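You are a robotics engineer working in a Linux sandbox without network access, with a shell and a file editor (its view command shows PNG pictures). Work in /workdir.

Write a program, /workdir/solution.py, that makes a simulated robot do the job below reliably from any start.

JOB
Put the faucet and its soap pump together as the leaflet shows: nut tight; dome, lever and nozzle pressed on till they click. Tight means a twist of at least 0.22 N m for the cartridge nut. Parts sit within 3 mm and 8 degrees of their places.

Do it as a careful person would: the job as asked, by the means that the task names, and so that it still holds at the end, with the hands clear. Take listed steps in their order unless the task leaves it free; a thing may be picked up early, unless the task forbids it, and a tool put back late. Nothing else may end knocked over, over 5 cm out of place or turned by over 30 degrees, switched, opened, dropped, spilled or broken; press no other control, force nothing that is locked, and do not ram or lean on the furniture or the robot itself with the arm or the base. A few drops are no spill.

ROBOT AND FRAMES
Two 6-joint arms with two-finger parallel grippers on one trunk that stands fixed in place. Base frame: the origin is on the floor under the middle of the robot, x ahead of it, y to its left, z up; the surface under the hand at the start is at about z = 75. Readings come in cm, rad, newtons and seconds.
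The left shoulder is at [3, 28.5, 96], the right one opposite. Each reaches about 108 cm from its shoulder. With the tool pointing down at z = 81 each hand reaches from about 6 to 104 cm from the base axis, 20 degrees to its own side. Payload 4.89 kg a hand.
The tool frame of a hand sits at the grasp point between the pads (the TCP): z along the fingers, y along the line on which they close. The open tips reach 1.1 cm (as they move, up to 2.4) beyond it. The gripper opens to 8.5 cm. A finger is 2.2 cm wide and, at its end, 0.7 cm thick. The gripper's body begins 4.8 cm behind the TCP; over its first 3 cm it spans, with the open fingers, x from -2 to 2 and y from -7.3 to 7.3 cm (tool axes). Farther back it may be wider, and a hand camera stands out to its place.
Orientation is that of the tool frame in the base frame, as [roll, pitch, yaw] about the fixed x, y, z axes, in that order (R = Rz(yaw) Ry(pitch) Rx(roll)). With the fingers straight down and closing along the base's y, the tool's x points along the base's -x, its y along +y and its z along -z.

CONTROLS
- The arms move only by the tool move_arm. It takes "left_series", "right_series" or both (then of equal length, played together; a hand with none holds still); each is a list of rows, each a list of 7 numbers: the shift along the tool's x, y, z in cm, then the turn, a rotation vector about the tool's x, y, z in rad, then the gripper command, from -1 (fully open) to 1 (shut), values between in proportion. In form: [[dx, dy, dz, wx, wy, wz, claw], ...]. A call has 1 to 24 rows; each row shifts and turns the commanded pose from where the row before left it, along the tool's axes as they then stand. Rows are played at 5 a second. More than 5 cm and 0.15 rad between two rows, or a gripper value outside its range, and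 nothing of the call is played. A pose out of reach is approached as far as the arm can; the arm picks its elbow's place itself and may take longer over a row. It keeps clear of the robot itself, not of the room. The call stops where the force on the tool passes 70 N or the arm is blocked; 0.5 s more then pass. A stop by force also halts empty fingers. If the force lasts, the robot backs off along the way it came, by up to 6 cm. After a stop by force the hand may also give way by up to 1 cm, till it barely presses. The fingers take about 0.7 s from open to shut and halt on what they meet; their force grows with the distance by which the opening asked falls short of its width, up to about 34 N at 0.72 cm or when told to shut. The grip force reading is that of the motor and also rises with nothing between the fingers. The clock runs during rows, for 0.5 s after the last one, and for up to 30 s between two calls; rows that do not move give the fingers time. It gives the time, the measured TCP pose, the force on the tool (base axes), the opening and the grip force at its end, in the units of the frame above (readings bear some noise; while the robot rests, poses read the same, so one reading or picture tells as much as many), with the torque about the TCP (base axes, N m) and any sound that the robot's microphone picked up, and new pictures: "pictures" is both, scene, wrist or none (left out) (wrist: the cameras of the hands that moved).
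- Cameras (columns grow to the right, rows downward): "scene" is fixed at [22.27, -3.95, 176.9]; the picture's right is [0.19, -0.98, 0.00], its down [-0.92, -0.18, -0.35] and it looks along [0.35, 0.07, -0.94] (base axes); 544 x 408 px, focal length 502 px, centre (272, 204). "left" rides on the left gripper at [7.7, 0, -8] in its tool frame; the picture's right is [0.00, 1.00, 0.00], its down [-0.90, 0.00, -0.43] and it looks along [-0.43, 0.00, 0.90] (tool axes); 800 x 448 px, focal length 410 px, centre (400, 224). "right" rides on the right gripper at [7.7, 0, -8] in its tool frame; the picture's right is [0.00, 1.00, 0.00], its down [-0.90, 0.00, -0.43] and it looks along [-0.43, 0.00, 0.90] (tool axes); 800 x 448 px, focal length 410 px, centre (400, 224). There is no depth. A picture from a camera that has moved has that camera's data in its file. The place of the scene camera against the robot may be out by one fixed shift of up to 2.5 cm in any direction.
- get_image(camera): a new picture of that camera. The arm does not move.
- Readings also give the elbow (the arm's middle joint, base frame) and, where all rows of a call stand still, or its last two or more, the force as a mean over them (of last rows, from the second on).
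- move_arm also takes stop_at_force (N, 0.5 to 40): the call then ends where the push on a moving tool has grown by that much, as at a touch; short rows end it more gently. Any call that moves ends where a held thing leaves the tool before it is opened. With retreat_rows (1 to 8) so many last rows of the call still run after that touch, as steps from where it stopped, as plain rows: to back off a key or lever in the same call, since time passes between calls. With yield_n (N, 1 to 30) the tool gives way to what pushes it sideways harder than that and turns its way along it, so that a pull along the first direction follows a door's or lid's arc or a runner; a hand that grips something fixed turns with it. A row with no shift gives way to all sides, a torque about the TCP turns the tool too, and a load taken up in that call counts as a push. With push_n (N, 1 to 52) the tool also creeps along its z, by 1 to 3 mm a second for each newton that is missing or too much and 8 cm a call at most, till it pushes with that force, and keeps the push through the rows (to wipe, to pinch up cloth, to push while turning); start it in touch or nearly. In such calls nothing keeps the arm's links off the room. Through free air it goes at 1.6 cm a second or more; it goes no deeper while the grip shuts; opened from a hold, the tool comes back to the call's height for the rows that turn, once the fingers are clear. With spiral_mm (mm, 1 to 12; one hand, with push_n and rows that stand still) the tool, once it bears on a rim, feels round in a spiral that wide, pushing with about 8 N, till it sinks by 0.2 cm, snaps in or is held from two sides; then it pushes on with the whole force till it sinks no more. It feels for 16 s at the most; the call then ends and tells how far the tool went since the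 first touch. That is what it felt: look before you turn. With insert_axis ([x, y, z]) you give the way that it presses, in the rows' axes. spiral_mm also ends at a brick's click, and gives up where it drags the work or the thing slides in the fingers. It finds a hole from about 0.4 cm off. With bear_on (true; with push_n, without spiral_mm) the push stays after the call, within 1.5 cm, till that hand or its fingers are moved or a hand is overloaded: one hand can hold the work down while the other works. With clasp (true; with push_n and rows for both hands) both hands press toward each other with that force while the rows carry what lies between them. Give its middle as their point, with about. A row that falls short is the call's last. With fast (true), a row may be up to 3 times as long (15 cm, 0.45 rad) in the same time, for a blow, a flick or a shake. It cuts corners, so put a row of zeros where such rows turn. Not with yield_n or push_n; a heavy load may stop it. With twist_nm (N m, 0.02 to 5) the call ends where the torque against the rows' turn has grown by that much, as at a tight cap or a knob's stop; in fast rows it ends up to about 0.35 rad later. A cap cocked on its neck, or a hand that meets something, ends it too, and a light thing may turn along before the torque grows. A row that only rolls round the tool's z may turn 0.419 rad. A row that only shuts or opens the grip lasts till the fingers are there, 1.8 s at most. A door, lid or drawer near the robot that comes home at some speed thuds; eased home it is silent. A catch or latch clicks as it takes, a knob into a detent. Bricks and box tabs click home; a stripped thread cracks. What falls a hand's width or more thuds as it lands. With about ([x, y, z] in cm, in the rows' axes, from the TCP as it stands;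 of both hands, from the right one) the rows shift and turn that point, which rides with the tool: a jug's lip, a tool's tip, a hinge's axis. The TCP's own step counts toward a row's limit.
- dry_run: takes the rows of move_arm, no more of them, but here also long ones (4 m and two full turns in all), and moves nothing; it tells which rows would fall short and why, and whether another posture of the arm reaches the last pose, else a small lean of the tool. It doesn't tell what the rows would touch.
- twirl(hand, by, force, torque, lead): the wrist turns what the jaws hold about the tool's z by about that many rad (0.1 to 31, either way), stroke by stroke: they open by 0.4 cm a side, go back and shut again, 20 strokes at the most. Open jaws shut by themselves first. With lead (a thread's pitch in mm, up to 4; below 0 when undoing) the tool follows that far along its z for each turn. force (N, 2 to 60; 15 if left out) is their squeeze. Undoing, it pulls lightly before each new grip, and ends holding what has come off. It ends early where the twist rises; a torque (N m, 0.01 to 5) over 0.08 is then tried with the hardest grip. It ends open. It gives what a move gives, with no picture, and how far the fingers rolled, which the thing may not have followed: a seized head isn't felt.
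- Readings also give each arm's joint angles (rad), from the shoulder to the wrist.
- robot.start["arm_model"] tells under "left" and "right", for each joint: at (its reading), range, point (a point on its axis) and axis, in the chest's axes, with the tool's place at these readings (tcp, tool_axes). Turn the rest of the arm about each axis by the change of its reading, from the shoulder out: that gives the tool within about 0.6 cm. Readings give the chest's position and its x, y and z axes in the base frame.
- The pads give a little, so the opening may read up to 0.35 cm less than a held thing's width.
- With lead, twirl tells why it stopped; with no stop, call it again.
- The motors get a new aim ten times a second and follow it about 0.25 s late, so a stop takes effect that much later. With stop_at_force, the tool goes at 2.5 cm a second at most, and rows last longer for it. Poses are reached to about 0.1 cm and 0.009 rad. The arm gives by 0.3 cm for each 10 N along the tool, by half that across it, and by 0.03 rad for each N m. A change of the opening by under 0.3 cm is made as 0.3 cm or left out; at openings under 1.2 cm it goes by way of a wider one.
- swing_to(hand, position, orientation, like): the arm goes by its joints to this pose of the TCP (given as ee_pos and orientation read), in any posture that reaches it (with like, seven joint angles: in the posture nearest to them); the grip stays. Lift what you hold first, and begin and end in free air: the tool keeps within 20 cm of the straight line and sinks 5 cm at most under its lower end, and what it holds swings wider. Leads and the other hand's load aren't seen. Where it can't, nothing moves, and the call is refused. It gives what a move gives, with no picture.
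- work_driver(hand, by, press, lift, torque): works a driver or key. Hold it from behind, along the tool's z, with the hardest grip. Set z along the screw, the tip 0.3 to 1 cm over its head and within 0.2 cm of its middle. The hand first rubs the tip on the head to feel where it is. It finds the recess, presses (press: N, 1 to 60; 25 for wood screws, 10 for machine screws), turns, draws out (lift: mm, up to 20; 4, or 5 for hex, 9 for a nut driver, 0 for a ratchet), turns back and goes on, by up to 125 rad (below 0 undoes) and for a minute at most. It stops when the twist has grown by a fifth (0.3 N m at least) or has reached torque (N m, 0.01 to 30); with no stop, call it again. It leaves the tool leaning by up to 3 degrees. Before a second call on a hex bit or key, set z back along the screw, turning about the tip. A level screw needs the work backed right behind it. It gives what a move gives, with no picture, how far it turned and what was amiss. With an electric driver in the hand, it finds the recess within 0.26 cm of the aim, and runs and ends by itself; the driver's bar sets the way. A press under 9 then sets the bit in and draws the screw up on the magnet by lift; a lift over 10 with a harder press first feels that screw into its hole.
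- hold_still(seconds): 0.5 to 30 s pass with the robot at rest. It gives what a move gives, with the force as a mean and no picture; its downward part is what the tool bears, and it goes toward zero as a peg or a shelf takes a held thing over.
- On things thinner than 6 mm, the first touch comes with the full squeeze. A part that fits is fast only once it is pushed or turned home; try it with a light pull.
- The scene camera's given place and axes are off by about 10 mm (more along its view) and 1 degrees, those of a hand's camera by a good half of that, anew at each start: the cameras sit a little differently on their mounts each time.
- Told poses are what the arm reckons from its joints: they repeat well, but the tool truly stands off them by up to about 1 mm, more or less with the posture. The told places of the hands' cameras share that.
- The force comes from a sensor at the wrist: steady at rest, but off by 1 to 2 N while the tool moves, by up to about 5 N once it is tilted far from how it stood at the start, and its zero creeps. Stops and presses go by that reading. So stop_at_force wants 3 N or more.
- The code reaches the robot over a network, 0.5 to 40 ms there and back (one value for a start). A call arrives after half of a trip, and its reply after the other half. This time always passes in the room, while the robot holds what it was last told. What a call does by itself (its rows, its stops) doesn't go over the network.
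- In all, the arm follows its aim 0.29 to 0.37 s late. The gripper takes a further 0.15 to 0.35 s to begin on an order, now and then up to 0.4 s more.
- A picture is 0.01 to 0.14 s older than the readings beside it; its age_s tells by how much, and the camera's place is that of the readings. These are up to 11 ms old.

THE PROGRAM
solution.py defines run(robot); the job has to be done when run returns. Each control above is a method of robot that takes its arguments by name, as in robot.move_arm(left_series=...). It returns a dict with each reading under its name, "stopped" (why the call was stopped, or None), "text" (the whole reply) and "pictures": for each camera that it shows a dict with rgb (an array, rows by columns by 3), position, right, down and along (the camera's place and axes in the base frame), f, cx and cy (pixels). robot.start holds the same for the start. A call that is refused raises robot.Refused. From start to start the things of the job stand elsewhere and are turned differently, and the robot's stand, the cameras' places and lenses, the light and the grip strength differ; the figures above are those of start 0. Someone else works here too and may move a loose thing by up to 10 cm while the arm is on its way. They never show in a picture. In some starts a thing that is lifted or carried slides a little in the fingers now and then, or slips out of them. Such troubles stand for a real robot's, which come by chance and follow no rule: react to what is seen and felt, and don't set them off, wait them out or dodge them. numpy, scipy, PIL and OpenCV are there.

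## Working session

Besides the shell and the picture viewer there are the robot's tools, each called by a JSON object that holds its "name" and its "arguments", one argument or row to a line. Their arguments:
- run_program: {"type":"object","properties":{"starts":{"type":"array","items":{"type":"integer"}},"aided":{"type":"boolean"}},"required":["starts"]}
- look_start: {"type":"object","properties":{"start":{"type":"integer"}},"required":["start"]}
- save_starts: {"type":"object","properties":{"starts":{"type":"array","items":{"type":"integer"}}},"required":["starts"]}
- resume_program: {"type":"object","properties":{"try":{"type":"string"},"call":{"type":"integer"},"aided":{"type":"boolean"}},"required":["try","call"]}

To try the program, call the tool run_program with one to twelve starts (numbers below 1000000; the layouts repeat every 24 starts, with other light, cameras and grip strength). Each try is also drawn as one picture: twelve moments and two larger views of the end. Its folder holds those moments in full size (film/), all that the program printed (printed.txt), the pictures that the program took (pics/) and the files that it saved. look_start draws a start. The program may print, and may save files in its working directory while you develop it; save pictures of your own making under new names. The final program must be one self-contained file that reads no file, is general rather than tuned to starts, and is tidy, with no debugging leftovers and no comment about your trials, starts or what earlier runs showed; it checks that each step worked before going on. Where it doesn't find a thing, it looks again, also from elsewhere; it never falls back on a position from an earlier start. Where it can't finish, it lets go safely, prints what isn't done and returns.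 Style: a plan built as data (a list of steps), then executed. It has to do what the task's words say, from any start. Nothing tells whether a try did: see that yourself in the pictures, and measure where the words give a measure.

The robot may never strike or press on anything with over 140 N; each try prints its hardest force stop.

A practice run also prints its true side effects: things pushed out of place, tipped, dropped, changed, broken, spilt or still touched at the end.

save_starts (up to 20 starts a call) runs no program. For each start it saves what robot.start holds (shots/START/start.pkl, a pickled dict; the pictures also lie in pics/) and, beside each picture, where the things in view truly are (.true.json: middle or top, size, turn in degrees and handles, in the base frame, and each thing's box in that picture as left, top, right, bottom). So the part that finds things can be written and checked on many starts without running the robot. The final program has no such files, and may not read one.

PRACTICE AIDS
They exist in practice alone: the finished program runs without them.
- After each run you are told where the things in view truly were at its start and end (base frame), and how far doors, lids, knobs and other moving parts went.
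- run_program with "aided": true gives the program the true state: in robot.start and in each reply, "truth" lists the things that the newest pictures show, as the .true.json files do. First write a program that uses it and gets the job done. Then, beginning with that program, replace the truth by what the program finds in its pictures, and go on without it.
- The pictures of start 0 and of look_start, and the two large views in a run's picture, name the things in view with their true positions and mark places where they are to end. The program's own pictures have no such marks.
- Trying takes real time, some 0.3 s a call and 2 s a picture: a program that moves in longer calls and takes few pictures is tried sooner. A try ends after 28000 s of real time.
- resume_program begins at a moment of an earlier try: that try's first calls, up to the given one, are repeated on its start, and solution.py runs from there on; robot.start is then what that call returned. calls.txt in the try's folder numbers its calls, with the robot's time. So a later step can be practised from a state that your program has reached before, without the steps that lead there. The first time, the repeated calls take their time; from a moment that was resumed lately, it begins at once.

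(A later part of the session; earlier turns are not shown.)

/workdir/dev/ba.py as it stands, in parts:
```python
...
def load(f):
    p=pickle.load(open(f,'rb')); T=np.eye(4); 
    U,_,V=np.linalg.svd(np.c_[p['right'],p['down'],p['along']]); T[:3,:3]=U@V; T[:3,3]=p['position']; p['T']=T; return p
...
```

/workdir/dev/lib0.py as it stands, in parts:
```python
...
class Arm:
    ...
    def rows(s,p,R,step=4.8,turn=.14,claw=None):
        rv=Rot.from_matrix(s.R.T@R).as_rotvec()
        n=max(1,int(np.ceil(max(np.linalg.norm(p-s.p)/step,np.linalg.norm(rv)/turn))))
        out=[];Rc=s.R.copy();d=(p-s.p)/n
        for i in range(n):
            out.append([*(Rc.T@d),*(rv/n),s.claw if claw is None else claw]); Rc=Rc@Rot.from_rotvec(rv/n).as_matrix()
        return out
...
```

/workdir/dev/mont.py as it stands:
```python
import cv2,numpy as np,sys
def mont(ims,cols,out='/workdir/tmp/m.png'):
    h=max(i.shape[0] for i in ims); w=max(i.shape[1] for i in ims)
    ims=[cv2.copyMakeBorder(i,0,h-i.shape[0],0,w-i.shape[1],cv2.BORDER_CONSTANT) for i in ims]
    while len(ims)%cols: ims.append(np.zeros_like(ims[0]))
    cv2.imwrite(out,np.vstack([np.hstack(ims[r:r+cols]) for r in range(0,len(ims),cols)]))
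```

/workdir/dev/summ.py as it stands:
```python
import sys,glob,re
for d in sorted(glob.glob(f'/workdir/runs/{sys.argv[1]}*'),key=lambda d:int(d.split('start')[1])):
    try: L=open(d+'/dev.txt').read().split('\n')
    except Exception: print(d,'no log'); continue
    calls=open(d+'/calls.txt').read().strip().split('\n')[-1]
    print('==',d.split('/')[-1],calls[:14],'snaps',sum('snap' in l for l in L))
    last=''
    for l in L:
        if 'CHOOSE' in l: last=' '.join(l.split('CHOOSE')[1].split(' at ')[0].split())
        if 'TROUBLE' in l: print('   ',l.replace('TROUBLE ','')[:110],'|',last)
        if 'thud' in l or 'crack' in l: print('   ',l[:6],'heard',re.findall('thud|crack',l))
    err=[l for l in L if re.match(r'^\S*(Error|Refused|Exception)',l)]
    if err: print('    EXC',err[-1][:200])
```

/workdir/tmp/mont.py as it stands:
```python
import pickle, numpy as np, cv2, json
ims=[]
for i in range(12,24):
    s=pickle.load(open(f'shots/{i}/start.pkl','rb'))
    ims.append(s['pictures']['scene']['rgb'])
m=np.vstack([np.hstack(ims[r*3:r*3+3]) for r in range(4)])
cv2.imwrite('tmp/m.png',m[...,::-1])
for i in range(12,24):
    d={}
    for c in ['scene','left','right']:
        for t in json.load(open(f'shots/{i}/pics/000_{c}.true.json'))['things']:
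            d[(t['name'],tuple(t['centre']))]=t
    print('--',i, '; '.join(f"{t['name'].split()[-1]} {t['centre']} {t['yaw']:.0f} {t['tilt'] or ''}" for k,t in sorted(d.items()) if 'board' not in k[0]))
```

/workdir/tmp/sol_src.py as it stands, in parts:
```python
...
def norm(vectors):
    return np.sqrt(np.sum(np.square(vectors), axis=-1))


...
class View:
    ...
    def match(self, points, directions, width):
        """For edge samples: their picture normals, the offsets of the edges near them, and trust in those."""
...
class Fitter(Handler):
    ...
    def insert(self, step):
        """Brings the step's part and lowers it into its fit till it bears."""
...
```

{"name": "run_program", "arguments": {
  "starts": [40,42,43,44,45,31,33,28,41]
}}

```text
start 40: the program ran to its end; ended at 687 s after 259 calls; force stops 0; side effects: none; picture: runs/023_start40/film.png
truly, at the start (base frame, cm): bearing ring middle [62.8, -43.0, 75.4], turned -142.0 degrees; bearing ring middle [55.4, -7.7, 75.4], turned -155.0 degrees; swivel spout middle [66.0, 5.8, 80.4], turned -73.0 degrees; faucet cartridge middle [53.4, -40.8, 78.2], turned -94.0 degrees; soap pump middle [61.4, 16.8, 77.9], turned 61.0 degrees; cartridge nut middle [49.3, -34.5, 75.9], turned -21.0 degrees; dome cover middle [64.1, -27.5, 76.3], turned 58.0 degrees; faucet lever middle [74.1, -38.4, 76.9], turned -167.0 degrees; pump nozzle middle [48.7, -0.3, 76.2], turned -76.0 degrees; kick board clip middle [68.8, -50.5, 75.7], turned -90.0 degrees; oak kick board middle [63.0, -59.9, 80.4], turned -180.0 degrees; kick board clip middle [55.8, -50.5, 75.7], turned -90.0 degrees; board rest middle [63.0, -59.2, 76.3], turned 180.0 degrees
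truly, at the end (base frame, cm): bearing ring middle [66.5, -6.5, 88.7], turned -100.0 degrees; bearing ring middle [66.5, -6.5, 83.2], turned -156.0 degrees; swivel spout middle [59.1, -6.5, 87.6], turned -90.0 degrees; soap pump middle [66.5, -17.6, 83.1], turned 50.0 degrees; dome cover middle [66.5, -6.5, 90.4], turned 60.0 degrees; faucet lever middle [63.4, -6.5, 94.0], turned -91.0 degrees; pump nozzle middle [64.2, -17.4, 85.8], turned -94.0 degrees; oak kick board middle [63.0, -59.9, 80.4], turned -180.0 degrees; kick board clip middle [55.8, -50.5, 75.7], turned -90.0 degrees; board rest middle [63.0, -59.2, 76.3], turned 180.0 degrees; kick board clip middle [68.8, -50.5, 75.7], turned -90.0 degrees
The faucet and its soap pump are assembled.

start 42: the program ran to its end; ended at 740 s after 264 calls; force stops 0; side effects: none; picture: runs/023_start42/film.png
truly, at the start (base frame, cm): bearing ring middle [56.0, -22.9, 75.4], turned -123.0 degrees; bearing ring middle [70.1, -21.4, 75.4], turned -172.0 degrees; swivel spout middle [64.4, 12.9, 80.4], turned -98.0 degrees; faucet cartridge middle [77.7, -43.4, 78.2], turned 54.0 degrees; soap pump middle [56.4, -5.1, 77.9], turned -139.0 degrees; cartridge nut middle [47.5, -7.0, 75.9], turned 41.0 degrees; dome cover middle [81.2, -31.6, 76.3], turned -166.0 degrees; faucet lever middle [69.8, -31.1, 76.9], turned 112.0 degrees; pump nozzle middle [49.0, 5.9, 76.2], turned 139.0 degrees; spout rest middle [66.8, 15.0, 77.5], turned -83.0 degrees; oak kick board middle [63.0, -54.9, 80.4], turned -180.0 degrees; pump block middle [72.0, 25.5, 76.0], turned -90.0 degrees; kick board clip middle [55.8, -45.5, 75.7], turned -90.0 degrees; kick board clip middle [68.8, -45.5, 75.7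], turned -90.0 degrees; board rest middle [63.0, -54.2, 76.3], turned -180.0 degrees
truly, at the end (base frame, cm): bearing ring middle [66.5, -1.5, 83.2], turned -91.0 degrees; bearing ring middle [66.5, -1.5, 88.7], turned -173.0 degrees; swivel spout middle [59.1, -1.5, 87.6], turned -90.0 degrees; dome cover middle [66.5, -1.5, 90.4], turned -122.0 degrees; faucet lever middle [63.3, -1.4, 94.0], turned -92.0 degrees; pump nozzle middle [64.2, -12.3, 85.8], turned -92.0 degrees; oak kick board middle [63.0, -54.9, 80.4], turned -180.0 degrees; kick board clip middle [55.8, -45.5, 75.7], turned -90.0 degrees; board rest middle [63.0, -54.2, 76.3], turned -180.0 degrees; kick board clip middle [68.8, -45.5, 75.7], turned -90.0 degrees
The faucet and its soap pump are assembled.

start 43: the program ran to its end; ended at 870 s after 315 calls; force stops 0; side effects: none; picture: runs/023_start43/film.png
truly, at the start (base frame, cm): bearing ring middle [91.4, -33.5, 75.4], turned -109.0 degrees; bearing ring middle [55.7, -22.1, 75.4], turned -89.0 degrees; swivel spout middle [72.3, 15.0, 78.3], turned -147.0 degrees; faucet cartridge middle [78.5, -17.0, 78.2], turned -151.0 degrees; soap pump middle [59.9, 32.9, 77.9], turned -156.0 degrees; cartridge nut middle [70.2, -18.3, 75.9], turned -144.0 degrees; dome cover middle [66.6, -30.5, 76.3], turned -113.0 degrees; faucet lever middle [56.2, -7.2, 76.9], turned 124.0 degrees; pump nozzle middle [80.8, 31.2, 76.2], turned 120.0 degrees; pump block middle [72.0, 30.5, 76.0], turned -90.0 degrees; spout rest middle [66.2, 19.7, 77.5], turned -98.0 degrees; kick board clip middle [55.8, -40.5, 75.7], turned -90.0 degrees
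truly, at the end (base frame, cm): bearing ring middle [66.5, 3.5, 88.7], turned -79.0 degrees; bearing ring middle [66.5, 3.5, 83.2], turned -56.0 degrees; swivel spout middle [59.1, 3.5, 87.6], turned -90.0 degrees; soap pump middle [66.5, -7.5, 83.1], turned -168.0 degrees; dome cover middle [66.5, 3.5, 90.4], turned -89.0 degrees; faucet lever middle [63.4, 3.5, 94.0], turned -90.0 degrees; pump nozzle middle [64.2, -7.5, 85.8], turned -90.0 degrees; oak kick board middle [63.0, -49.9, 80.4], turned -180.0 degrees; kick board clip middle [55.8, -40.5, 75.7], turned -90.0 degrees; board rest middle [63.0, -49.2, 76.3], turned 180.0 degrees; kick board clip middle [68.8, -40.5, 75.7], turned -90.0 degrees; pump block middle [72.0, 30.5, 76.0], turned -90.0 degrees; cabinet floor panel middle [63.0, -70.5, 76.9], turned -90.0 degrees
The faucet and its soap pump are assembled.

start 44: the program ran to its end; ended at 1593 s after 513 calls; force stops 0; side effects: none; picture: runs/023_start44/film.png
truly, at the start (base frame, cm): bearing ring middle [87.3, -25.0, 75.4], turned -159.0 degrees; bearing ring middle [56.4, -17.7, 75.4], turned -69.0 degrees; swivel spout middle [65.4, 11.6, 77.9], turned -81.0 degrees; faucet cartridge middle [56.3, -3.4, 78.2], turned -78.0 degrees; soap pump middle [78.7, 28.5, 77.9], turned -116.0 degrees; cartridge nut middle [73.9, -22.9, 75.9], turned 48.0 degrees; dome cover middle [77.1, -9.3, 76.3], turned -164.0 degrees; faucet lever middle [92.7, -33.5, 76.9], turned 87.0 degrees; pump nozzle middle [60.0, 33.5, 76.2], turned -121.0 degrees; kick board clip middle [68.8, -40.5, 75.7], turned -90.0 degrees; kick board clip middle [55.8, -40.5, 75.7], turned -90.0 degrees; oak kick board middle [63.0, -49.9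, 80.4], turned -180.0 degrees; board rest middle [63.0, -49.2, 76.3], turned 180.0 degrees; spout rest middle [66.0, 20.5, 77.5], turned -90.0 degrees
truly, at the end (base frame, cm): bearing ring middle [66.5, 3.4, 88.7], turned -124.0 degrees; bearing ring middle [66.5, 3.5, 83.2], turned -71.0 degrees; swivel spout middle [59.1, 3.5, 87.6], turned -90.0 degrees; soap pump middle [66.5, -7.5, 83.1], turned -125.0 degrees; dome cover middle [66.5, 3.5, 90.4], turned -163.0 degrees; faucet lever middle [63.4, 3.5, 94.0], turned -90.0 degrees; pump nozzle middle [64.2, -7.5, 85.8], turned -89.0 degrees; oak kick board middle [63.0, -49.9, 80.4], turned -180.0 degrees; kick board clip middle [55.8, -40.5, 75.7], turned -90.0 degrees; board rest middle [63.0, -49.2, 76.3], turned 180.0 degrees; kick board clip middle [68.8, -40.5, 75.7], turned -90.0 degrees; pump block middle [72.0, 30.5, 76.0], turned -90.0 degrees; cabinet floor panel middle [63.0, -70.5, 76.9], turned -90.0 degrees
The faucet and its soap pump are assembled.

start 45: the program ran to its end; ended at 782 s after 286 calls; force stops 0; side effects: none; picture: runs/023_start45/film.png
truly, at the start (base frame, cm): bearing ring middle [54.6, -19.2, 75.4], turned -40.0 degrees; bearing ring middle [58.3, -40.7, 75.4], turned -121.0 degrees; swivel spout middle [68.3, 7.1, 78.3], turned -118.0 degrees; faucet cartridge middle [55.8, -7.6, 78.2], turned 99.0 degrees; soap pump middle [62.7, 23.3, 77.9], turned 111.0 degrees; cartridge nut middle [65.4, -30.1, 75.9], turned 41.0 degrees; dome cover middle [75.1, -28.2, 76.3], turned -59.0 degrees; faucet lever middle [92.6, -38.0, 76.9], turned -155.0 degrees; pump nozzle middle [48.5, -0.5, 76.2], turned -6.0 degrees; kick board clip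 middle [55.8, -50.5, 75.7], turned -90.0 degrees; oak kick board middle [63.0, -59.9, 80.4], turned -180.0 degrees; kick board clip middle [68.8, -50.5, 75.7], turned -90.0 degrees; spout rest middle [67.3, 10.0, 77.5], turned -89.0 degrees; pump block middle [72.0, 20.5, 76.0], turned -90.0 degrees; board rest middle [63.0, -59.2, 76.3], turned 180.0 degrees
truly, at the end (base frame, cm): bearing ring middle [66.5, -6.5, 88.7], turned -44.0 degrees; bearing ring middle [66.5, -6.5, 83.2], turned -92.0 degrees; swivel spout middle [59.1, -6.5, 87.6], turned -90.0 degrees; soap pump middle [66.5, -17.4, 83.1], turned 98.0 degrees; dome cover middle [66.5, -6.5, 90.4], turned -29.0 degrees; faucet lever middle [63.3, -6.5, 94.0], turned -91.0 degrees; pump nozzle middle [64.2, -17.4, 85.8], turned -90.0 degrees; oak kick board middle [63.0, -59.9, 80.4], turned -180.0 degrees; kick board clip middle [55.8, -50.5, 75.7], turned -90.0 degrees; board rest middle [63.0, -59.2, 76.3], turned 180.0 degrees; kick board clip middle [68.8, -50.5, 75.7], turned -90.0 degrees
The faucet and its soap pump are assembled.

start 31: the program ran to its end; ended at 954 s after 272 calls; force stops 0; side effects: tap spout on the floor; picture: runs/023_start31/film.png
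truly, at the start (base frame, cm): bearing ring middle [62.0, -2.1, 75.4], turned 142.0 degrees; bearing ring middle [64.1, -25.0, 75.4], turned -138.0 degrees; swivel spout middle [63.0, 1.0, 77.9], turned 7.0 degrees; faucet cartridge middle [54.7, -21.2, 78.2], turned 11.0 degrees; soap pump middle [66.6, 32.9, 77.9], turned -111.0 degrees; cartridge nut middle [79.2, -16.5, 75.9], turned -73.0 degrees; dome cover middle [83.3, 5.8, 76.3], turned 121.0 degrees; faucet lever middle [89.2, -28.4, 76.9], turned -35.0 degrees; pump nozzle middle [53.0, 15.4, 76.2], turned -12.0 degrees; spout rest middle [71.0, 20.5, 77.5], turned -90.0 degrees
truly, at the end (base frame, cm): swivel spout middle [20.3, 18.2, 4.0], turned -6.0 degrees; faucet cartridge middle [54.7, -21.2, 78.2], turned 11.0 degrees; soap pump middle [66.6, 32.9, 77.9], turned -111.0 degrees; cartridge nut middle [79.2, -16.5, 75.9], turned -73.0 degrees; dome cover middle [83.3, 5.8, 76.3], turned 121.0 degrees; faucet lever middle [89.2, -28.4, 76.9], turned -35.0 degrees; pump nozzle middle [53.0, 15.4, 76.2], turned -12.0 degrees; oak kick board middle [68.0, -49.9, 80.4], turned -180.0 degrees; kick board clip middle [60.8, -40.5, 75.7], turned -90.0 degrees; board rest middle [68.0, -49.2, 76.3], turned 180.0 degrees; kick board clip middle [73.8, -40.5, 75.7], turned -90.0 degrees
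Stopped because the spout was not found. Not done: spout over the body; upper bearing ring over the body; cartridge into the body, key in the slot; cartridge nut screwed tight; dome pressed on; lever pressed on; soap pump into its flange; nozzle pressed on; nozzle facing front; spout facing front.

start 33: the program ran to its end; ended at 862 s after 318 calls; force stops 0; side effects: none; picture: runs/023_start33/film.png
truly, at the start (base frame, cm): bearing ring middle [63.3, 5.8, 75.4], turned 120.0 degrees; bearing ring middle [81.8, 7.3, 75.4], turned 48.0 degrees; swivel spout middle [81.8, -15.5, 78.6], turned 123.0 degrees; faucet cartridge middle [95.2, -3.8, 78.2], turned -18.0 degrees; soap pump middle [79.3, -30.2, 77.9], turned -136.0 degrees; cartridge nut middle [81.7, 33.0, 75.9], turned -120.0 degrees; dome cover middle [63.6, 29.1, 76.3], turned -66.0 degrees; faucet lever middle [75.1, 20.7, 76.9], turned 80.0 degrees; pump nozzle middle [65.6, -9.0, 76.2], turned 59.0 degrees; pump block middle [68.0, -30.5, 76.0], turned 90.0 degrees; faucet leaflet middle [45.3, -1.6, 88.3], turned 90.0 degrees; spout rest middle [74.4, -20.6, 77.5], turned 95.0 degrees
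truly, at the end (base frame, cm): bearing ring middle [73.4, -3.5, 83.2], turned 91.0 degrees; swivel spout middle [80.9, -3.6, 87.6], turned 89.0 degrees; soap pump middle [73.5, 7.4, 83.1], turned -80.0 degrees; dome cover middle [73.5, -3.5, 90.4], turned -91.0 degrees; faucet lever middle [76.6, -3.6, 94.0], turned 89.0 degrees; pump nozzle middle [75.8, 7.4, 85.8], turned 90.0 degrees; plinth leaflet middle [46.1, 70.5, 88.3], turned 90.0 degrees; oak kick board middle [77.0, 49.9, 80.4], turned 0.0 degrees; kick board clip middle [71.2, 40.5, 75.7], turned 90.0 degrees; pump block middle [68.0, -30.5, 76.0], turned 90.0 degrees; board rest middle [77.0, 49.2, 76.3], turned 0.0 degrees
The faucet and its soap pump are assembled.

start 28: the program ran to its end; ended at 778 s after 279 calls; force stops 0; side effects: none; picture: runs/023_start28/film.png
truly, at the start (base frame, cm): bearing ring middle [42.5, -6.0, 75.4], turned 70.0 degrees; bearing ring middle [79.5, -40.4, 75.4], turned 85.0 degrees; swivel spout middle [43.7, 2.5, 76.9], turned 134.0 degrees; faucet cartridge middle [44.1, -34.1, 78.2], turned -148.0 degrees; soap pump middle [72.6, 27.3, 77.9], turned 166.0 degrees; cartridge nut middle [47.8, -24.3, 75.9], turned -63.0 degrees; dome cover middle [64.2, -28.3, 76.3], turned -96.0 degrees; faucet lever middle [80.6, -28.5, 76.9], turned 69.0 degrees; pump nozzle middle [52.1, 26.3, 76.2], turned 58.0 degrees; pump block middle [62.0, 25.5, 76.0], turned -90.0 degrees; spout rest middle [56.0, 15.5, 77.5], turned -90.0 degrees; kick board clip middle [58.8, -45.5, 75.7], turned -90.0 degrees; oak kick board middle [53.0, -54.9, 80.4], turned -180.0 degrees; kick board clip middle [45.8, -45.5, 75.7], turned -90.0 degrees;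 board rest middle [53.0, -54.2, 76.3], turned -180.0 degrees
truly, at the end (base frame, cm): bearing ring middle [56.5, -1.5, 88.7], turned 70.0 degrees; bearing ring middle [56.5, -1.5, 83.2], turned 118.0 degrees; swivel spout middle [49.1, -1.5, 87.6], turned -89.0 degrees; soap pump middle [56.5, -12.5, 83.1], turned 164.0 degrees; dome cover middle [56.5, -1.5, 90.4], turned -60.0 degrees; faucet lever middle [53.4, -1.5, 94.0], turned -90.0 degrees; pump nozzle middle [54.2, -12.5, 85.8], turned -90.0 degrees; oak kick board middle [53.0, -54.9, 80.4], turned -180.0 degrees; kick board clip middle [45.8, -45.5, 75.7], turned -90.0 degrees; kick board clip middle [58.8, -45.5, 75.7], turned -90.0 degrees; board rest middle [53.0, -54.2, 76.3], turned -180.0 degrees; pump block middle [62.0, 25.5, 76.0], turned -90.0 degrees
The faucet and its soap pump are assembled.

start 41: the program ran to its end; ended at 789 s after 286 calls; force stops 0; side effects: none; picture: runs/023_start41/film.png
truly, at the start (base frame, cm): bearing ring middle [54.5, -22.4, 75.4], turned -168.0 degrees; bearing ring middle [46.4, -19.2, 75.4], turned -148.0 degrees; swivel spout middle [74.6, 6.8, 76.9], turned 57.0 degrees; faucet cartridge middle [48.4, 7.6, 78.2], turned -112.0 degrees; soap pump middle [46.0, -2.1, 77.9], turned -49.0 degrees; cartridge nut middle [54.1, -35.5, 75.9], turned -62.0 degrees; dome cover middle [68.2, -29.1, 76.3], turned -13.0 degrees; faucet lever middle [79.6, -34.8, 76.9], turned -116.0 degrees; pump nozzle middle [44.3, 16.6, 76.2], turned -71.0 degrees; spout rest middle [61.0, 15.5, 77.5], turned -90.0 degrees; pump block middle [67.0, 25.5, 76.0], turned -90.0 degrees; kick board clip middle [63.8, -45.5, 75.7], turned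 -90.0 degrees; kick board clip middle [50.8, -45.5, 75.7], turned -90.0 degrees; oak kick board middle [58.0, -54.9, 80.4], turned -180.0 degrees; board rest middle [58.0, -54.2, 76.3], turned 180.0 degrees; faucet leaflet middle [90.3, -2.4, 88.3], turned -90.0 degrees
truly, at the end (base frame, cm): bearing ring middle [61.5, -1.5, 88.7], turned -169.0 degrees; bearing ring middle [61.5, -1.5, 83.2], turned -147.0 degrees; swivel spout middle [54.1, -1.5, 87.6], turned -90.0 degrees; soap pump middle [61.5, -12.5, 83.1], turned -141.0 degrees; dome cover middle [61.5, -1.5, 90.4], turned 18.0 degrees; faucet lever middle [58.4, -1.5, 94.0], turned -90.0 degrees; pump nozzle middle [59.2, -12.4, 85.8], turned -91.0 degrees; oak kick board middle [58.0, -54.9, 80.4], turned -180.0 degrees; kick board clip middle [50.8, -45.5, 75.7], turned -90.0 degrees; board rest middle [58.0, -54.2, 76.3], turned 180.0 degrees; kick board clip middle [63.8, -45.5, 75.7], turned -90.0 degrees; pump block middle [67.0, 25.5, 76.0], turned -90.0 degrees
The faucet and its soap pump are assembled.
```

```bash
cd /workdir; python dev/summ.py 023; sed -n '/STEP lower/,$p' runs/023_start31/dev.txt | cut -c1-190 | awk '!/ fit / || !seen[$1 $3]++' | grep -v "stop_at_force': 5.0} pos.*[0-9] $" | head -44
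```

```text
== 023_start28 279 778.3 s mo snaps 3
== 023_start31 272 953.9 s mo snaps 0
    [67] the spout is no longer between the fingers | spout right cost 8.3
    [135] the part slipped out of the fingers | spout right cost 4.0
    [136]  heard ['thud']
    [270] the spout was not found | spout right cost 4.0
== 023_start33 318 861.7 s mo snaps 3
    [55] the part slipped out of the fingers | bearing ring left cost 3.6
    [173] the cartridge nut is no longer between the fingers | cartridge nut left cost 3.5
== 023_start40 259 687.4 s mo snaps 3
    [122] the part slipped out of the fingers | cartridge nut right cost 2.5
== 023_start41 286 789.0 s mo snaps 3
== 023_start42 264 740.0 s mo snaps 3
== 023_start43 315 869.8 s mo snaps 3
    [61] the bearing ring does not sit right | bearing ring right cost 3.2
    [84] the bearing ring does not sit right | bearing ring right cost 4.7
== 023_start44 513 1592.7 s m snaps 3
    [97] the bearing ring does not sit right | bearing ring right cost 3.3
    [238] the part slipped out of the fingers | nozzle left cost 5.1
    [295] the part slipped out of the fingers | nozzle left cost 3.3
    [333] the part slipped out of the fingers | nozzle right cost 15.9
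    [371] the part slipped out of the fingers | nozzle left cost 21.5
== 023_start45 286 782.2 s mo snaps 3
[44] STEP lower bearing ring over the body 0
[44] CHOOSE bearing ring right cost 3.4 at [ 64.17 -25.    75.02] open 1.4 grip 0 slant 0.0 goal [72.  4. 83.] 0.0 spin 180.0 slide [0. 0.] cpu 1.9
[46]   fit RING 0.89 moved [ 0.01 -0.03  0.  ] [ 0.  -0.1  0.1] in deck [ 7.41 28.54 -6.98]
[50]   fit RING 0.87 moved [ 0.03  0.01 -0.02] [ 0.  -0.1  0. ] in deck [ 7.37 28.54 -7.  ]
[51] move_arm r 1 {} pos [64.18, -25.04, 77.27] F [0.1, -0.1, 0.2] w 5.21 33.8 
[55]   fit RING 0.85 moved [ 0.01 -0.01 -0.  ] [ 0.2 -0.3  0. ] in deck [-0.01  0.06  9.4 ]
[55]   fit DECK 0.8 moved [ 0.   -0.    0.02] [ 0. -0. -0.] in deck [ 0.   -0.    0.02]
[59] move_arm r 1 {} pos [71.68, 3.53, 86.06] F [0.1, -0.6, 0.6] w 6.07 0.2 
[61]   fit RING 0.86 moved [0.06 0.04 0.2 ] [0.8 0.1 0.1] in deck [0.06 0.04 1.  ]
[61] STEP make room for the spout 0
[61] CHOOSE bearing ring right cost 12.7 at [62.06 -2.08 75.03] open 1.4 grip 0 slant 15.0 goal [72.  4. 88.] 0.0 spin -150.0 slide [ 0.  -1.5] cpu 3.6
[61] CHOOSE bearing ring right cost 59.6 at [62.06 -2.08 75.03] open 1.4 grip 0 slant 15.0 goal [56. -7. 75.] 0.0 spin -165.0 slide [-3.46 -2.  ] cpu 4.1
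[61] CHOOSE bearing ring right cost 3.4 at [62.06 -2.08 75.03] open 1.4 grip 0 slant 0.0 goal [56. -7. 75.] 0.0 spin -180.0 slide [0. 0.] cpu 1.0
[61] CHOOSE spout right cost 8.3 at [62.06  9.16 75.78] open 1.4 grip 1 slant 31.0 goal [ 71. -19.  76.] 14.0 spin 0.0 slide [0. 0.] cpu 16.3
[63]   fit SPOUT 0.64 moved [ 0.02  0.01 -0.04] [-0.2 -0.6  0.1] in deck [ 9.53 -5.64 -6.26]
[63]   fit RING 0.84 moved [ 0.01  0.02 -0.  ] [ 0. -0.  0.] in deck [ 9.52  5.57 -6.97]
[67]   fit SPOUT 0.69 moved [ 0.47 -0.33  0.72] [-0.5 -0.4  0.1] in deck [ 9.77 -4.96 -5.69]
[67] TROUBLE the spout is no longer between the fingers
[74]   fit SPOUT_REST 0.84 moved [ 0.02  0.04 -0.  ] [-0.   0.   0.1] in deck [  0.6  -16.96  -6.99]
[74]   fit DOME 0.69 moved [-0.04  0.   -0.  ] [-0.  0. -0.] in deck [-11.62  -2.26  -6.94]
[81] EXAMINE spout at [62.94  1.2  77.65] -> 0.59 [63.03  1.23 77.59] lean 15.0 cpu 8
[81] CHOOSE bearing ring right cost 12.7 at [62.06 -2.08 75.03] open 1.4 grip 0 slant 15.0 goal [72.  4. 88.] 0.0 spin -150.0 slide [ 0.  -1.5] cpu 2.9
[81] CHOOSE bearing ring right cost 58.1 at [62.06 -2.08 75.03] open 1.4 grip 0 slant 15.0 goal [56. -7. 75.] 0.0 spin -165.0 slide [-3.46 -2.  ] cpu 3.9
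[81] CHOOSE bearing ring right cost 3.4 at [62.06 -2.08 75.03] open 1.4 grip 0 slant 0.0 goal [56. -7. 75.] 0.0 spin -180.0 slide [0. 0.] cpu 0.8
[81] CHOOSE spout right cost 8.5 at [62.01  9.14 75.72] open 1.4 grip 1 slant 31.0 goal [ 68. -18.  76.] 14.0 spin 180.0 slide [0. 0.] cpu 15.0
[84]   fit SPOUT 0.77 moved [0.01 0.01 0.11] [-0.6 -0.1 -0.2] in deck [ 9.57 -5.59 -6.18]
[88]   fit SPOUT 0.78 moved [ 0.01  0.07 -0.02] [ 0.7 -0.5  0. ] in deck [ 9.49 -5.59 -6.2 ]
[89] move_arm r 1 {} pos [62.05, 2.9, 78.8] F [-0.1, -1.0, 0.4] w 2.09 33.8 
[93]   fit SPOUT 0.73 moved [ 0.07  0.22 -0.34] [ 1.7 -1.  -0.1] in deck [ 3.87 21.01 -5.19]
[93]   fit DECK 0.0 moved [0. 0. 0.] [0. 0. 0.] in deck [0. 0. 0.]
[95] move_arm r 6 {'stop_at_force': 3.5} pos [66.71, -23.74, 79.13] F [-0.2, -0.6, -3.0] w 2.09 34.1 stopped in row 6 (right hand): touch
[96] move_arm r 1 {} pos [66.7, -23.74, 79.14] F [-0.2, -0.8, -0.5] w 3.0 0.1 
[103] EXAMINE spout at [ 67.54 -25.49  77.79] -> 0.63 [ 67.56 -25.48  77.72] lean 15.0 cpu 6
[103] CHOOSE bearing ring right cost 3.3 at [62.06 -2.08 75.03] open 1.4 grip 0 slant 0.0 goal [59. -7. 75.] 0.0 spin -180.0 slide [0. 0.] cpu 0.6
[104] move_arm r 1 {} pos [68.94, -30.07, 93.93] F [0.4, 0.1, 0.5] w 6.6 0.1 
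[106]   fit RING 0.8 moved [0.05 0.   0.01] [ 0.  -0.2  0.2] in deck [ 9.48  5.59 -6.96]
[110]   fit RING 0.83 moved [-0.    0.01 -0.01] [ 0.  -0.2  0.1] in deck [ 9.48  5.58 -6.97]
[111] move_arm r 1 {} pos [62.05, -2.03, 77.2] F [0.5, -0.5, 0.6] w 5.16 33.9 
[114]   fit RING 0.85 moved [ 0.11  0.08 -0.1 ] [ 0.1 -0.8  0.3] in deck [12.89 10.96 -5.57]
[114]   fit DECK 0.0 moved [0. 0. 0.] [0. 0. 0.] in deck [0. 0. 0.]
[116] move_arm r 6 {'stop_at_force': 3.5} pos [58.39, -7.47, 77.19] F [-0.1, 0.1, 0.9] w 5.16 33.0 stopped in row 6 (right hand): touch
[117] move_arm r 1 {} pos [58.39, -7.47, 77.19] F [0.0, -0.2, 0.7] w 6.05 0.1 
[124] EXAMINE bearing ring at [58.53 -7.51 75.33] -> 0.81 [58.45 -7.44 75.42] lean 0.0 cpu 0
[124] CHOOSE dome left cost 3.4 at [83.26  5.77 75.06] open 1.4 grip 0 slant 0.0 goal [72.  4. 89.] 0.0 spin 150.0 slide [0. 0.] cpu 0.5
```

```bash
cd /workdir; sed -n '/STEP spout over/,$p' runs/023_start31/dev.txt | cut -c1-250 | awk '!/ fit / || !seen[$1 $3]++' | head -14; cat dev/slips.py; cd dev; python slips.py 2>/dev/null | tail -40
```

```text
[124] STEP spout over the body 0
[124] CHOOSE spout right cost 4.0 at [ 67.48 -17.53  75.76] open 1.4 grip 0 slant 15.0 goal [72.  4. 84.] 0.0 spin 0.0 slide [0. 0.] cpu 0.4
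[126]   fit SPOUT 0.76 moved [0.01 0.02 0.01] [ 0.6  0.1 -0.2] in deck [ 4.09 21.06 -6.23]
[128] move_arm r 12 {'stop_at_force': 5.0} pos [67.42, -18.73, 80.53] F [0.2, -0.3, 0.8] w 6.53 0.1 
[129] move_arm r 5 {'stop_at_force': 5.0} pos [67.51, -18.39, 79.01] F [0.4, -0.2, 0.6] w 6.53 0.1 
[130]   fit SPOUT 0.85 moved [ 0.04 -0.   -0.03] [-0.2 -0.2  0. ] in deck [ 4.09 21.09 -6.27]
[131] move_arm r 1 {} pos [67.5, -18.4, 79.02] F [0.6, -0.2, 0.8] w 5.04 33.4 
[135] move_arm r 3 {} pos [71.96, 3.52, 94.15] F [0.6, -0.4, 0.3] w 3.41 2.1 stopped in row 3 (right hand): the held thing left the tool; the commanded pose is now the measured one
[135] TROUBLE the part slipped out of the fingers
[136] move_arm r 1 {} pos [71.95, 3.52, 94.17] F [0.4, -0.6, 0.3] w 0.0 27.2 heard: thud
[137] move_arm r 1 {} pos [71.95, 3.52, 94.18] F [0.3, -0.3, 0.3] w 0.0 27.2 
[150] EXAMINE spout at [90.95 -7.61 77.82] -> 0.31 [ 92.13 -11.84  81.1 ] lean 113.0 cpu 19
[157] EXAMINE spout at [90.64 -1.59 77.73] -> 0.32 [91.85 -4.37 80.3 ] lean 134.0 cpu 23
[164] EXAMINE spout at [90.22  5.43 77.7 ] -> 0.3 [90.97  9.81 80.67] lean 102.0 cpu 20
from util import *
for d in sorted(glob.glob(f'/workdir/runs/{sys.argv[1]}*')):
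    log=pickle.load(open(d+'/log.pkl','rb'))
    for i,(n,k,r) in enumerate(log):
        if 'left the tool' in (r.get('stopped') or ''):
            h='left' if 'left_series' in k else 'right'
            j=max(j for j in range(i) if log[j][0]=='move_arm' and len(log[j][1].get(h+'_series',[]))==1)
            g=log[j][2]
            print(d.split('/')[-1],i,h,'grip at',g[h+'_ee_pos'],'w',g[h+'_grip_width'],'lost at',r[h+'_ee_pos'],'dt',round(r['time_s']-g['time_s'],1),'w',r[h+'_grip_width'],r['stopped'][:18],r.get('heard'))
```

```bash
cd /workdir/dev; for r in 015 016 021 022 023; do python slips.py $r; done; ls ../runs/023_start31/film; sed -n '130,140p' ../runs/023_start31/calls.txt | cut -c1-120
```

```text
015_start0 122 left grip at [74.41, 5.92, 78.99] w 5.2 lost at [53.79, -29.42, 87.21] dt 22.2 w 0.64 stopped in row 8 ( None
015_start17 72 right grip at [46.02, -2.02, 80.71] w 2.57 lost at [45.61, -10.01, 82.33] dt 5.4 w 1.0 stopped in row 13  None
015_start17 194 right grip at [54.08, -35.38, 77.45] w 4.75 lost at [56.07, -26.32, 79.48] dt 4.6 w 0.68 stopped in row 9 ( None
015_start22 133 right grip at [40.47, -21.67, 77.32] w 5.04 lost at [43.56, -18.81, 80.89] dt 3.7 w 0.84 stopped in row 6 ( None
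015_start22 174 right grip at [69.68, -15.98, 81.22] w 2.2 lost at [63.07, -11.34, 89.72] dt 6.1 w 0.0 stopped in row 18  None
016_start0 208 right grip at [66.79, -1.28, 97.59] w 2.64 lost at [66.63, -1.43, 95.69] dt 8.4 w 2.64 stopped in row 3 ( None
016_start12 208 right grip at [58.44, -24.28, 77.73] w 3.77 lost at [57.8, -15.28, 86.22] dt 5.0 w 0.0 stopped in row 13  None
021_start38 123 right grip at [83.74, -31.19, 77.33] w 4.79 lost at [83.75, -31.2, 79.36] dt 1.7 w 3.65 stopped in row 6 ( None
021_start38 234 left grip at [53.74, 38.11, 77.72] w 2.47 lost at [53.81, 38.11, 79.75] dt 1.9 w 0.0 stopped in row 6 ( None
023_start31 135 right grip at [67.5, -18.4, 79.02] w 5.04 lost at [71.96, 3.52, 94.15] dt 10.3 w 3.41 stopped in row 3 ( None
023_start33 55 left grip at [63.23, 5.79, 77.27] w 5.0 lost at [64.28, 4.85, 85.74] dt 3.7 w 3.6 stopped in row 7 ( None
023_start40 122 right grip at [49.31, -34.55, 77.38] w 4.85 lost at [56.13, -23.36, 84.26] dt 5.6 w 2.76 stopped in row 15  None
023_start44 238 left grip at [62.39, 31.98, 77.76] w 2.48 lost at [63.83, 19.1, 83.2] dt 5.1 w 0.0 stopped in row 13  None
023_start44 295 left grip at [52.84, 28.7, 77.74] w 2.48 lost at [58.18, 14.57, 85.45] dt 5.7 w 0.0 stopped in row 16  None
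023_start44 333 right grip at [55.48, 11.62, 77.8] w 2.48 lost at [55.48, 10.86, 91.62] dt 4.4 w 0.0 stopped in row 10  None
023_start44 371 left grip at [63.17, 17.24, 78.76] w 0.61 lost at [62.39, 14.48, 87.28] dt 4.3 w 0.0 stopped in row 9 ( None
00_0s.png
01_31s.png
02_53s.png
03_85s.png
04_148s.png
05_228s.png
06_292s.png
07_371s.png
08_515s.png
09_653s.png
10_784s.png
11_954s.png
130 358.0 s get_image
131 360.0 s move_arm
132 361.9 s move_arm
133 367.3 s move_arm
134 369.1 s move_arm
135 370.3 s move_arm
136 371.1 s move_arm
137 372.0 s move_arm
138 373.6 s move_arm
139 378.1 s move_arm
140 381.7 s move_arm
```

```bash
cd /workdir/dev; python - <<'E'
from util import *
log=pickle.load(open('/workdir/runs/023_start31/log.pkl','rb'))
for i in range(131,138):
    n,k,r=log[i]; rows=np.array(k['right_series']); print(i,len(rows),r['time_s'],r['right_ee_pos'],r['right_orientation'],'F',r['right_force'],'T',r['right_torque'],r['right_grip_width'],r['right_finger_force'])
    if i in(134,135): print(rows.round(2))
E
```

```text
131 1 360.0 [67.5, -18.4, 79.02] [3.14, 0.258, -1.574] F [0.6, -0.2, 0.8] T [-0.04, 0.06, 0.01] 5.04 33.4
132 6 361.9 [67.51, -18.4, 81.14] [-3.138, 0.25, -1.574] F [1.1, 0.1, 0.8] T [-0.05, 0.07, 0.0] 5.04 33.2
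133 24 367.3 [70.7, -1.17, 94.96] [3.086, 0.016, -2.815] F [0.6, -0.4, -1.8] T [0.08, -0.02, 0.01] 5.04 33.4
134 6 369.1 [71.23, 3.55, 95.36] [-3.135, -0.012, 3.138] F [-10.0, -3.3, 11.1] T [-0.17, 0.58, 0.01] 5.04 32.9
[[-0.62  1.08 -0.05  0.02 -0.    0.08  1.  ]
 [-0.48  1.07  0.03  0.01  0.    0.08  1.  ]
 [-0.39  1.1   0.03  0.01  0.    0.08  1.  ]
 [-0.3   1.13  0.02  0.01  0.    0.08  1.  ]
 [ 0.   -0.    0.33  0.    0.    0.    1.  ]
 [ 0.    0.    0.    0.    0.    0.    1.  ]]
135 3 370.3 [71.96, 3.52, 94.15] [3.133, 0.021, 3.135] F [0.6, -0.4, 0.3] T [0.04, 0.08, 0.01] 3.41 2.1
[[-0.36 -0.04  0.26 -0.01 -0.01  0.    1.  ]
 [ 0.   -0.    0.33  0.    0.    0.    1.  ]
 [ 0.    0.    0.    0.    0.    0.    1.  ]]
136 1 371.1 [71.95, 3.52, 94.17] [3.133, 0.021, 3.135] F [0.4, -0.6, 0.3] T [0.07, 0.06, 0.01] 0.0 27.2
137 1 372.0 [71.95, 3.52, 94.18] [3.133, 0.021, 3.135] F [0.3, -0.3, 0.3] T [0.03, 0.05, 0.01] 0.0 27.2
```

```bash
cd /workdir/dev; cat > t25.py <<'E'
import glob,re,numpy as np
for d in sorted(glob.glob('/workdir/runs/01[56]*')+glob.glob('/workdir/runs/02*')):
    L=open(d+'/dev.txt').read().split('\n'); held=False; first=None
    for i,l in enumerate(L):
        m=re.match(r'\[(\d+)\] move_arm \w 1 \{\}.* w ([\d.]+) ([\d.]+)',l)
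        if m and float(m[3])>15 and float(m[2])>.3 and not held: held=True; first=None; continue
        m=re.match(r'\[(\d+)\]   fit (\w+) ([\d.]+) moved \[(.*?)\] \[(.*?)\] in deck \[(.*?)\]',l)
        if held and m and m[2]!='DECK':
            fs=[re.match(r'\[(\d+)\]   fit (\w+) ([\d.]+) moved \[(.*?)\] \[(.*?)\] in deck \[(.*?)\]',x) for x in L[i:i+140] if x.startswith(f'[{m[1]}]   fit {m[2]}')]
            b=max(fs,key=lambda x:float(x[3])); b=b if float(b[3])>float(m[3])+.06 else m
            p0=np.array(m[6].split(),float)-np.array(m[4].split(),float); p=np.array(b[6].split(),float)
            if abs(p[2]-p0[2])>.35 or np.abs(np.array(m[5].split(),float)).max()>6: print(d[-11:],m[1],m[2],m[3],b[3],'dz',round(p[2]-p0[2],2),m[5])
            held=False
        if 'TROUBLE' in l or 'STEP' in l: held=False
E
python t25.py; python - <<'E'
import sys; sys.path.insert(0,'/workdir/dev')
from util import *
# weight borne after the first lift of the spout, and largest forces in plain carrying moves
for d in sorted(glob.glob('/workdir/runs/02[13]*')):
    log=pickle.load(open(d+'/log.pkl','rb')); out=[]
    for i,(n,k,r) in enumerate(log):
        if n=='move_arm' and set(k)<={'left_series','right_series','pictures'}:
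            h='left' if 'left_series' in k else 'right'
            if len(k[h+'_series'])>1 and np.linalg.norm(r[h+'_force'])>5.5: out.append((i,r[h+'_force']))
    if out: print(d[-11:],out)
E
```

```text
015_start22 72 SPOUT 0.58 0.69 dz 0.44 -0.7 -1.1  1.1
015_start22 303 NOZZLE 0.84 0.84 dz -0.01  0.7  0.9 -8.5
/015_start7 71 SPOUT 0.16 0.71 dz -1.93 -1.4  1.8 -1.8
/015_start9 99 SPOUT 0.58 0.82 dz 0.08 5.1 6.2 3.2
016_start22 240 NOZZLE 0.6 0.82 dz -0.04  0.1  0.3 -6.9
21_start108 73 SPOUT 0.8 0.92 dz 0.52 -0.1 -0.7  0.9
021_start30 230 NOZZLE 0.88 0.88 dz 0.04 -1.2 -0.3  6.1
022_start42 223 SPOUT 0.55 0.69 dz 0.52  0.3  5.9 -0.9
022_start42 367 SPOUT 0.93 0.93 dz 0.4 -0.1  1.7  0.8
023_start33 158 CARTRIDGE 0.81 0.81 dz -0.22 0.5 0.  6.2
023_start43 256 PUMP 0.68 0.68 dz -0.47  0.2 -0.4  0.1
023_start31 [(134, [-10.0, -3.3, 11.1])]
```

```bash
cd /workdir; sed -n '/STEP nozzle pressed/,$p' runs/023_start44/dev.txt | grep -v " fit \|stop_at_force': 5.0} pos.*[0-9] $" | cut -c1-175 | head -60; sed -n '/^\[5[0-9]\]/,/STEP make/p' runs/023_start43/dev.txt | grep -v "stop_at_force': 5.0} pos.*[0-9] $" | cut -c1-170 | head -36
```

```text
[229] STEP nozzle pressed on 0
[229] CHOOSE nozzle left cost 5.1 at [62.03 32.32 74.94] open 1.4 grip 0 slant 15.0 goal [67. -8. 85.] 0.0 spin -30.0 slide [0. 0.] cpu 0.5
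[236] move_arm l 1 {} pos [62.39, 31.98, 77.76] F [-0.4, 0.5, 1.3] w 2.48 38.6 
[238] move_arm l 24 {} pos [63.83, 19.1, 83.2] F [0.1, 1.5, 0.3] w 0.0 31.6 stopped in row 13 (left hand): the held thing left the tool; the commanded pose is now the measured
[238] TROUBLE the part slipped out of the fingers
[239] move_arm l 1 {} pos [63.84, 19.11, 83.19] F [-0.1, 1.3, 0.5] w 0.0 30.8 
[240] move_arm l 1 {} pos [63.84, 19.11, 83.19] F [0.0, 1.5, 0.4] w 0.0 31.1 
[252] EXAMINE nozzle at [56.78 28.45 75.76] -> 0.52 [56.81 28.59 75.84] lean 91.0 cpu 18
[259] EXAMINE nozzle at [65.4   5.99 83.17] -> 0.27 [65.97  6.   83.53] lean 178.0 cpu 15
[266] EXAMINE nozzle at [76.9  38.48 75.93] -> 0.15 [81.9  43.2  78.18] lean 64.0 cpu 16
[266] CHOOSE nozzle left cost 9.7 at [58.8  30.18 76.22] open 1.4 grip 1 slant 21.0 goal [53. 29. 76.] 40.0 spin -30.0 slide [0. 0.] cpu 1.4
[273] move_arm l 1 {} pos [57.07, 27.92, 77.87] F [1.2, 0.2, -0.5] w 0.61 36.8 
[278] move_arm l 6 {'stop_at_force': 3.5} pos [50.45, 29.72, 77.83] F [1.8, 0.2, -3.6] w 0.61 36.9 stopped in row 6 (left hand): touch
[279] move_arm l 1 {} pos [50.45, 29.73, 77.85] F [1.5, 0.5, -3.5] w 1.5 0.7 
[286] EXAMINE nozzle at [50.46 28.4  76.14] -> 0.5 [50.64 28.27 76.14] lean 2.0 cpu 11
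[286] CHOOSE nozzle left cost 3.3 at [52.87 28.76 74.97] open 1.4 grip 0 slant 2.0 goal [67. -8. 85.] 0.0 spin 30.0 slide [0. 0.] cpu 0.3
[293] move_arm l 1 {} pos [52.84, 28.7, 77.74] F [-0.8, 0.6, 0.4] w 2.48 38.8 
[295] move_arm l 24 {} pos [58.18, 14.57, 85.45] F [-0.5, 0.6, 0.4] w 0.0 31.1 stopped in row 16 (left hand): the held thing left the tool; the commanded pose is now the measu
[295] TROUBLE the part slipped out of the fingers
[296] move_arm l 1 {} pos [58.18, 14.56, 85.45] F [-0.4, 0.6, 0.3] w 0.0 31.6 
[297] move_arm l 1 {} pos [58.18, 14.56, 85.46] F [-0.4, 1.0, 0.2] w 0.0 30.9 
[308] EXAMINE nozzle at [54.3  11.86 76.26] -> 0.57 [54.3  11.86 76.24] lean 179.0 cpu 15
[315] EXAMINE nozzle at [62.83  4.06 85.31] -> 0.33 [64.18  1.49 84.54] lean 112.0 cpu 17
[322] EXAMINE nozzle at [68.9   4.76 83.26] -> 0.31 [64.45  1.32 84.53] lean 112.0 cpu 16
[322] CHOOSE nozzle right cost 15.9 at [56.54 11.47 77.44] open 1.4 grip 0 slant 30.0 goal [ 54. -18.  77.] 105.0 spin -180.0 slide [0. 0.] cpu 8.1
[331] move_arm r 1 {} pos [55.48, 11.62, 77.8] F [-1.4, 0.4, -1.0] w 2.48 38.7 
[333] move_arm r 24 {} pos [55.48, 10.86, 91.62] F [-1.0, 0.8, -1.0] w 0.0 29.5 stopped in row 10 (right hand): the held thing left the tool; the commanded pose is now the mea
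[333] TROUBLE the part slipped out of the fingers
[334] move_arm r 1 {} pos [55.49, 10.84, 91.64] F [-0.9, 1.2, -1.2] w 0.0 30.1 
[335] move_arm r 1 {} pos [55.49, 10.84, 91.63] F [-0.9, 1.1, -1.1] w 0.0 29.1 
[348] EXAMINE nozzle at [63.32 16.38 76.59] -> 0.49 [63.31 16.2  76.58] lean 90.0 cpu 12
[355] EXAMINE nozzle at [64.71  5.64 83.18] -> 0.32 [65.06  1.63 83.84] lean 113.0 cpu 12
[362] EXAMINE nozzle at [54.16 11.72 76.25] -> 0.16 [59.78  6.61 84.2 ] lean 51.0 cpu 13
[362] CHOOSE nozzle left cost 21.9 at [63.92 13.73 76.23] open 1.4 grip 1 slant 6.0 goal [ 54. -19.  76.] 89.0 spin -15.0 slide [0. 0.] cpu 9.9
[362] CHOOSE nozzle left cost 21.5 at [63.92 13.73 76.23] open 1.4 grip 1 slant 6.0 goal [52.  8. 76.] 89.0 spin -15.0 slide [0. 0.] cpu 5.9
[362] CHOOSE nozzle left cost 21.5 at [63.92 13.73 76.23] open 1.4 grip 1 slant 6.0 goal [52.  8. 76.] 89.0 spin -15.0 slide [0. 0.] cpu 4.4
[369] move_arm l 1 {} pos [63.17, 17.24, 78.76] F [-0.1, 0.3, 3.1] w 0.61 37.0 
[371] move_arm l 24 {} pos [62.39, 14.48, 87.28] F [-0.5, 0.3, 0.4] w 0.0 31.3 stopped in row 9 (left hand): the held thing left the tool; the commanded pose is now the measur
[371] TROUBLE the part slipped out of the fingers
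[372] move_arm l 1 {} pos [62.39, 14.48, 87.28] F [-0.2, 0.4, 0.3] w 0.0 31.4 
[373] move_arm l 1 {} pos [62.39, 14.48, 87.29] F [-0.4, 0.5, 0.2] w 0.0 30.9 
[385] EXAMINE nozzle at [63.05  5.8  85.27] -> 0.36 [62.07  2.41 85.19] lean 75.0 cpu 14
[392] EXAMINE nozzle at [67.92  5.79 83.12] -> 0.29 [63.35  1.27 85.34] lean 90.0 cpu 13
[399] EXAMINE nozzle at [71.22  1.5  82.8 ] -> 0.3 [70.39  5.56 85.12] lean 102.0 cpu 11
[438] EXAMINE nozzle at [57.6  26.73 75.7 ] -> 0.49 [57.72 26.74 75.83] lean 92.0 cpu 12
[445] EXAMINE nozzle at [ 83.66 -52.96  76.27] -> 0.37 [ 84.91 -56.94  76.3 ] lean 161.0 cpu 19
[452] EXAMINE nozzle at [ 89.39 -52.24  76.25] -> 0.32 [ 94.57 -55.27  77.96] lean 148.0 cpu 16
[452] CHOOSE nozzle left cost 11.2 at [59.27 24.73 76.22] open 0.7 grip 1 slant 16.0 goal [52. 30. 76.] 32.0 spin 15.0 slide [0. 0.] cpu 2.0
[461] move_arm l 1 {} pos [57.74, 27.94, 77.8] F [0.4, 0.1, -1.1] w 0.61 36.9 
[466] move_arm l 6 {'stop_at_force': 3.5} pos [51.29, 27.46, 78.16] F [0.7, 1.7, -2.2] w 0.61 37.2 stopped in row 6 (left hand): touch
[467] move_arm l 1 {} pos [51.29, 27.47, 78.21] F [0.5, 1.1, -1.6] w 1.5 0.0 
[475] EXAMINE nozzle at [50.48 28.36 76.27] -> 0.55 [50.57 28.42 76.16] lean 2.0 cpu 20
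[475] CHOOSE nozzle left cost 3.3 at [52.26 29.96 75.  ] open 1.4 grip 0 slant 2.0 goal [67. -8. 85.] 0.0 spin 45.0 slide [0. 0.] cpu 0.4
[482] move_arm l 1 {} pos [52.15, 30.04, 77.77] F [-0.5, 0.2, 0.3] w 2.41 38.8 
[492] move_arm l 6 {'stop_at_force': 5.0} pos [66.8, -7.47, 88.33] F [-0.2, 0.4, -1.4] w 2.45 38.4 stopped in row 5 (left hand): touch
[493] move_arm l 12 {'push_n': 9, 'insert_axis': [-0.025997070765676537, -0.0015921146301255441, 0.9996607511964289], 'spiral_mm': 3} pos [66.55, -7.27, 87.89] F [5.6, -3.2, 8
[494] move_arm l 12 {'push_n': 22, 'insert_axis': [-0.018998856853967315, 0.011590301571999223, 0.9997523235020326]} pos [66.62, -7.3, 87.39] F [6.3, -2.7, 23.2] w 2.45 38.7 h
[495] move_arm l 1 {} pos [66.64, -7.3, 87.41] F [0.0, 0.5, 0.2] w 3.33 0.2 
[498] STEP nozzle facing front 0
[505] STEP spout facing front 0
[50]   fit RING 0.92 moved [-0.01 -0.04  0.01] [ 0.  -0.2  0.1] in deck [10.84 25.56 -7.02]
[51] move_arm r 1 {} pos [55.67, -22.09, 77.24] F [0.1, -0.5, -0.7] w 5.04 35.8 
[55]   fit RING 0.89 moved [ 0.02 -0.05 -0.05] [-0.  -0.5  0. ] in deck [-0.08  0.02  9.29]
[55]   fit DECK 0.8 moved [ 0.02  0.01 -0.01] [ 0.  0. -0.] in deck [ 0.02  0.01 -0.01]
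[58] move_arm r 17 {'stop_at_force': 5.0} pos [66.46, 3.44, 87.19] F [0.3, 0.5, -2.0] w 5.04 36.3 stopped in row 16 (right hand): touch
[59] move_arm r 1 {} pos [66.44, 3.36, 87.33] F [0.1, 0.1, -1.3] w 5.98 0.0 
[61]   fit RING 0.6 moved [0.08 0.04 0.23] [-0.6  0.4 -0.1] in deck [0.08 0.04 1.03]
[61]   fit RING 0.81 moved [0.08 0.01 0.05] [ 1.  -1.2  0.1] in deck [0.08 0.01 1.45]
[61] TROUBLE the bearing ring does not sit right
[66] CHOOSE bearing ring right cost 4.7 at [ 91.5  -33.61  74.9 ] open 1.4 grip 0 slant 0.0 goal [67.  3. 83.] 0.0 spin 150.0 slide [0. 0.] cpu 1.7
[69]   fit RING 0.89 moved [-0.01  0.    0.06] [-0.1 -0.2 -0. ] in deck [-24.99  36.99  -7.04]
[69]   fit RING 0.89 moved [-0.  0.  0.] [-0. -0. -0.] in deck [-24.99  36.99  -7.04]
[73]   fit RING 0.9 moved [-0.02 -0.02  0.01] [-0.  -0.1 -0. ] in deck [-24.97  37.01  -7.03]
[74] move_arm r 1 {} pos [91.46, -33.57, 77.23] F [-0.4, -0.5, -0.6] w 5.18 35.2 
[78]   fit RING 0.9 moved [-0.07  0.    0.06] [-0.1 -0.1 -0. ] in deck [0.06 0.07 9.41]
[78]   fit DECK 0.78 moved [ 0.02  0.   -0.01] [ 0. -0. -0.] in deck [ 0.02  0.   -0.01]
[81] move_arm r 17 {'stop_at_force': 5.0} pos [66.54, 3.45, 87.55] F [-0.1, -1.0, -2.0] w 5.18 35.3 stopped in row 15 (right hand): touch
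[82] move_arm r 1 {} pos [66.54, 3.44, 87.55] F [-0.6, -0.9, -2.0] w 6.08 0.1 
[84]   fit RING 0.6 moved [ 0.06 -0.03  0.16] [-0.4 -1.6 -0.1] in deck [ 0.06 -0.03  0.96]
[84]   fit RING 0.76 moved [ 0.16 -0.05  0.23] [-0.1 -0.7 -0. ] in deck [ 0.16 -0.05  1.63]
[84] TROUBLE the bearing ring does not sit right
[89]   fit RING 0.8 moved [-0.07 -0.03  0.  ] [-0. -0.  0.] in deck [-0.07 -0.03  0.8 ]
[89]   fit RING 0.73 moved [-0.1  -0.05  0.  ] [-0.  0.  0.] in deck [-0.1  -0.05  1.4 ]
[96] EXAMINE bearing ring at [66.6   3.43 83.2 ] -> 0.7 [66.56  3.48 83.2 ] lean 0.0 cpu 5
[96] STEP make room for the spout 0
```

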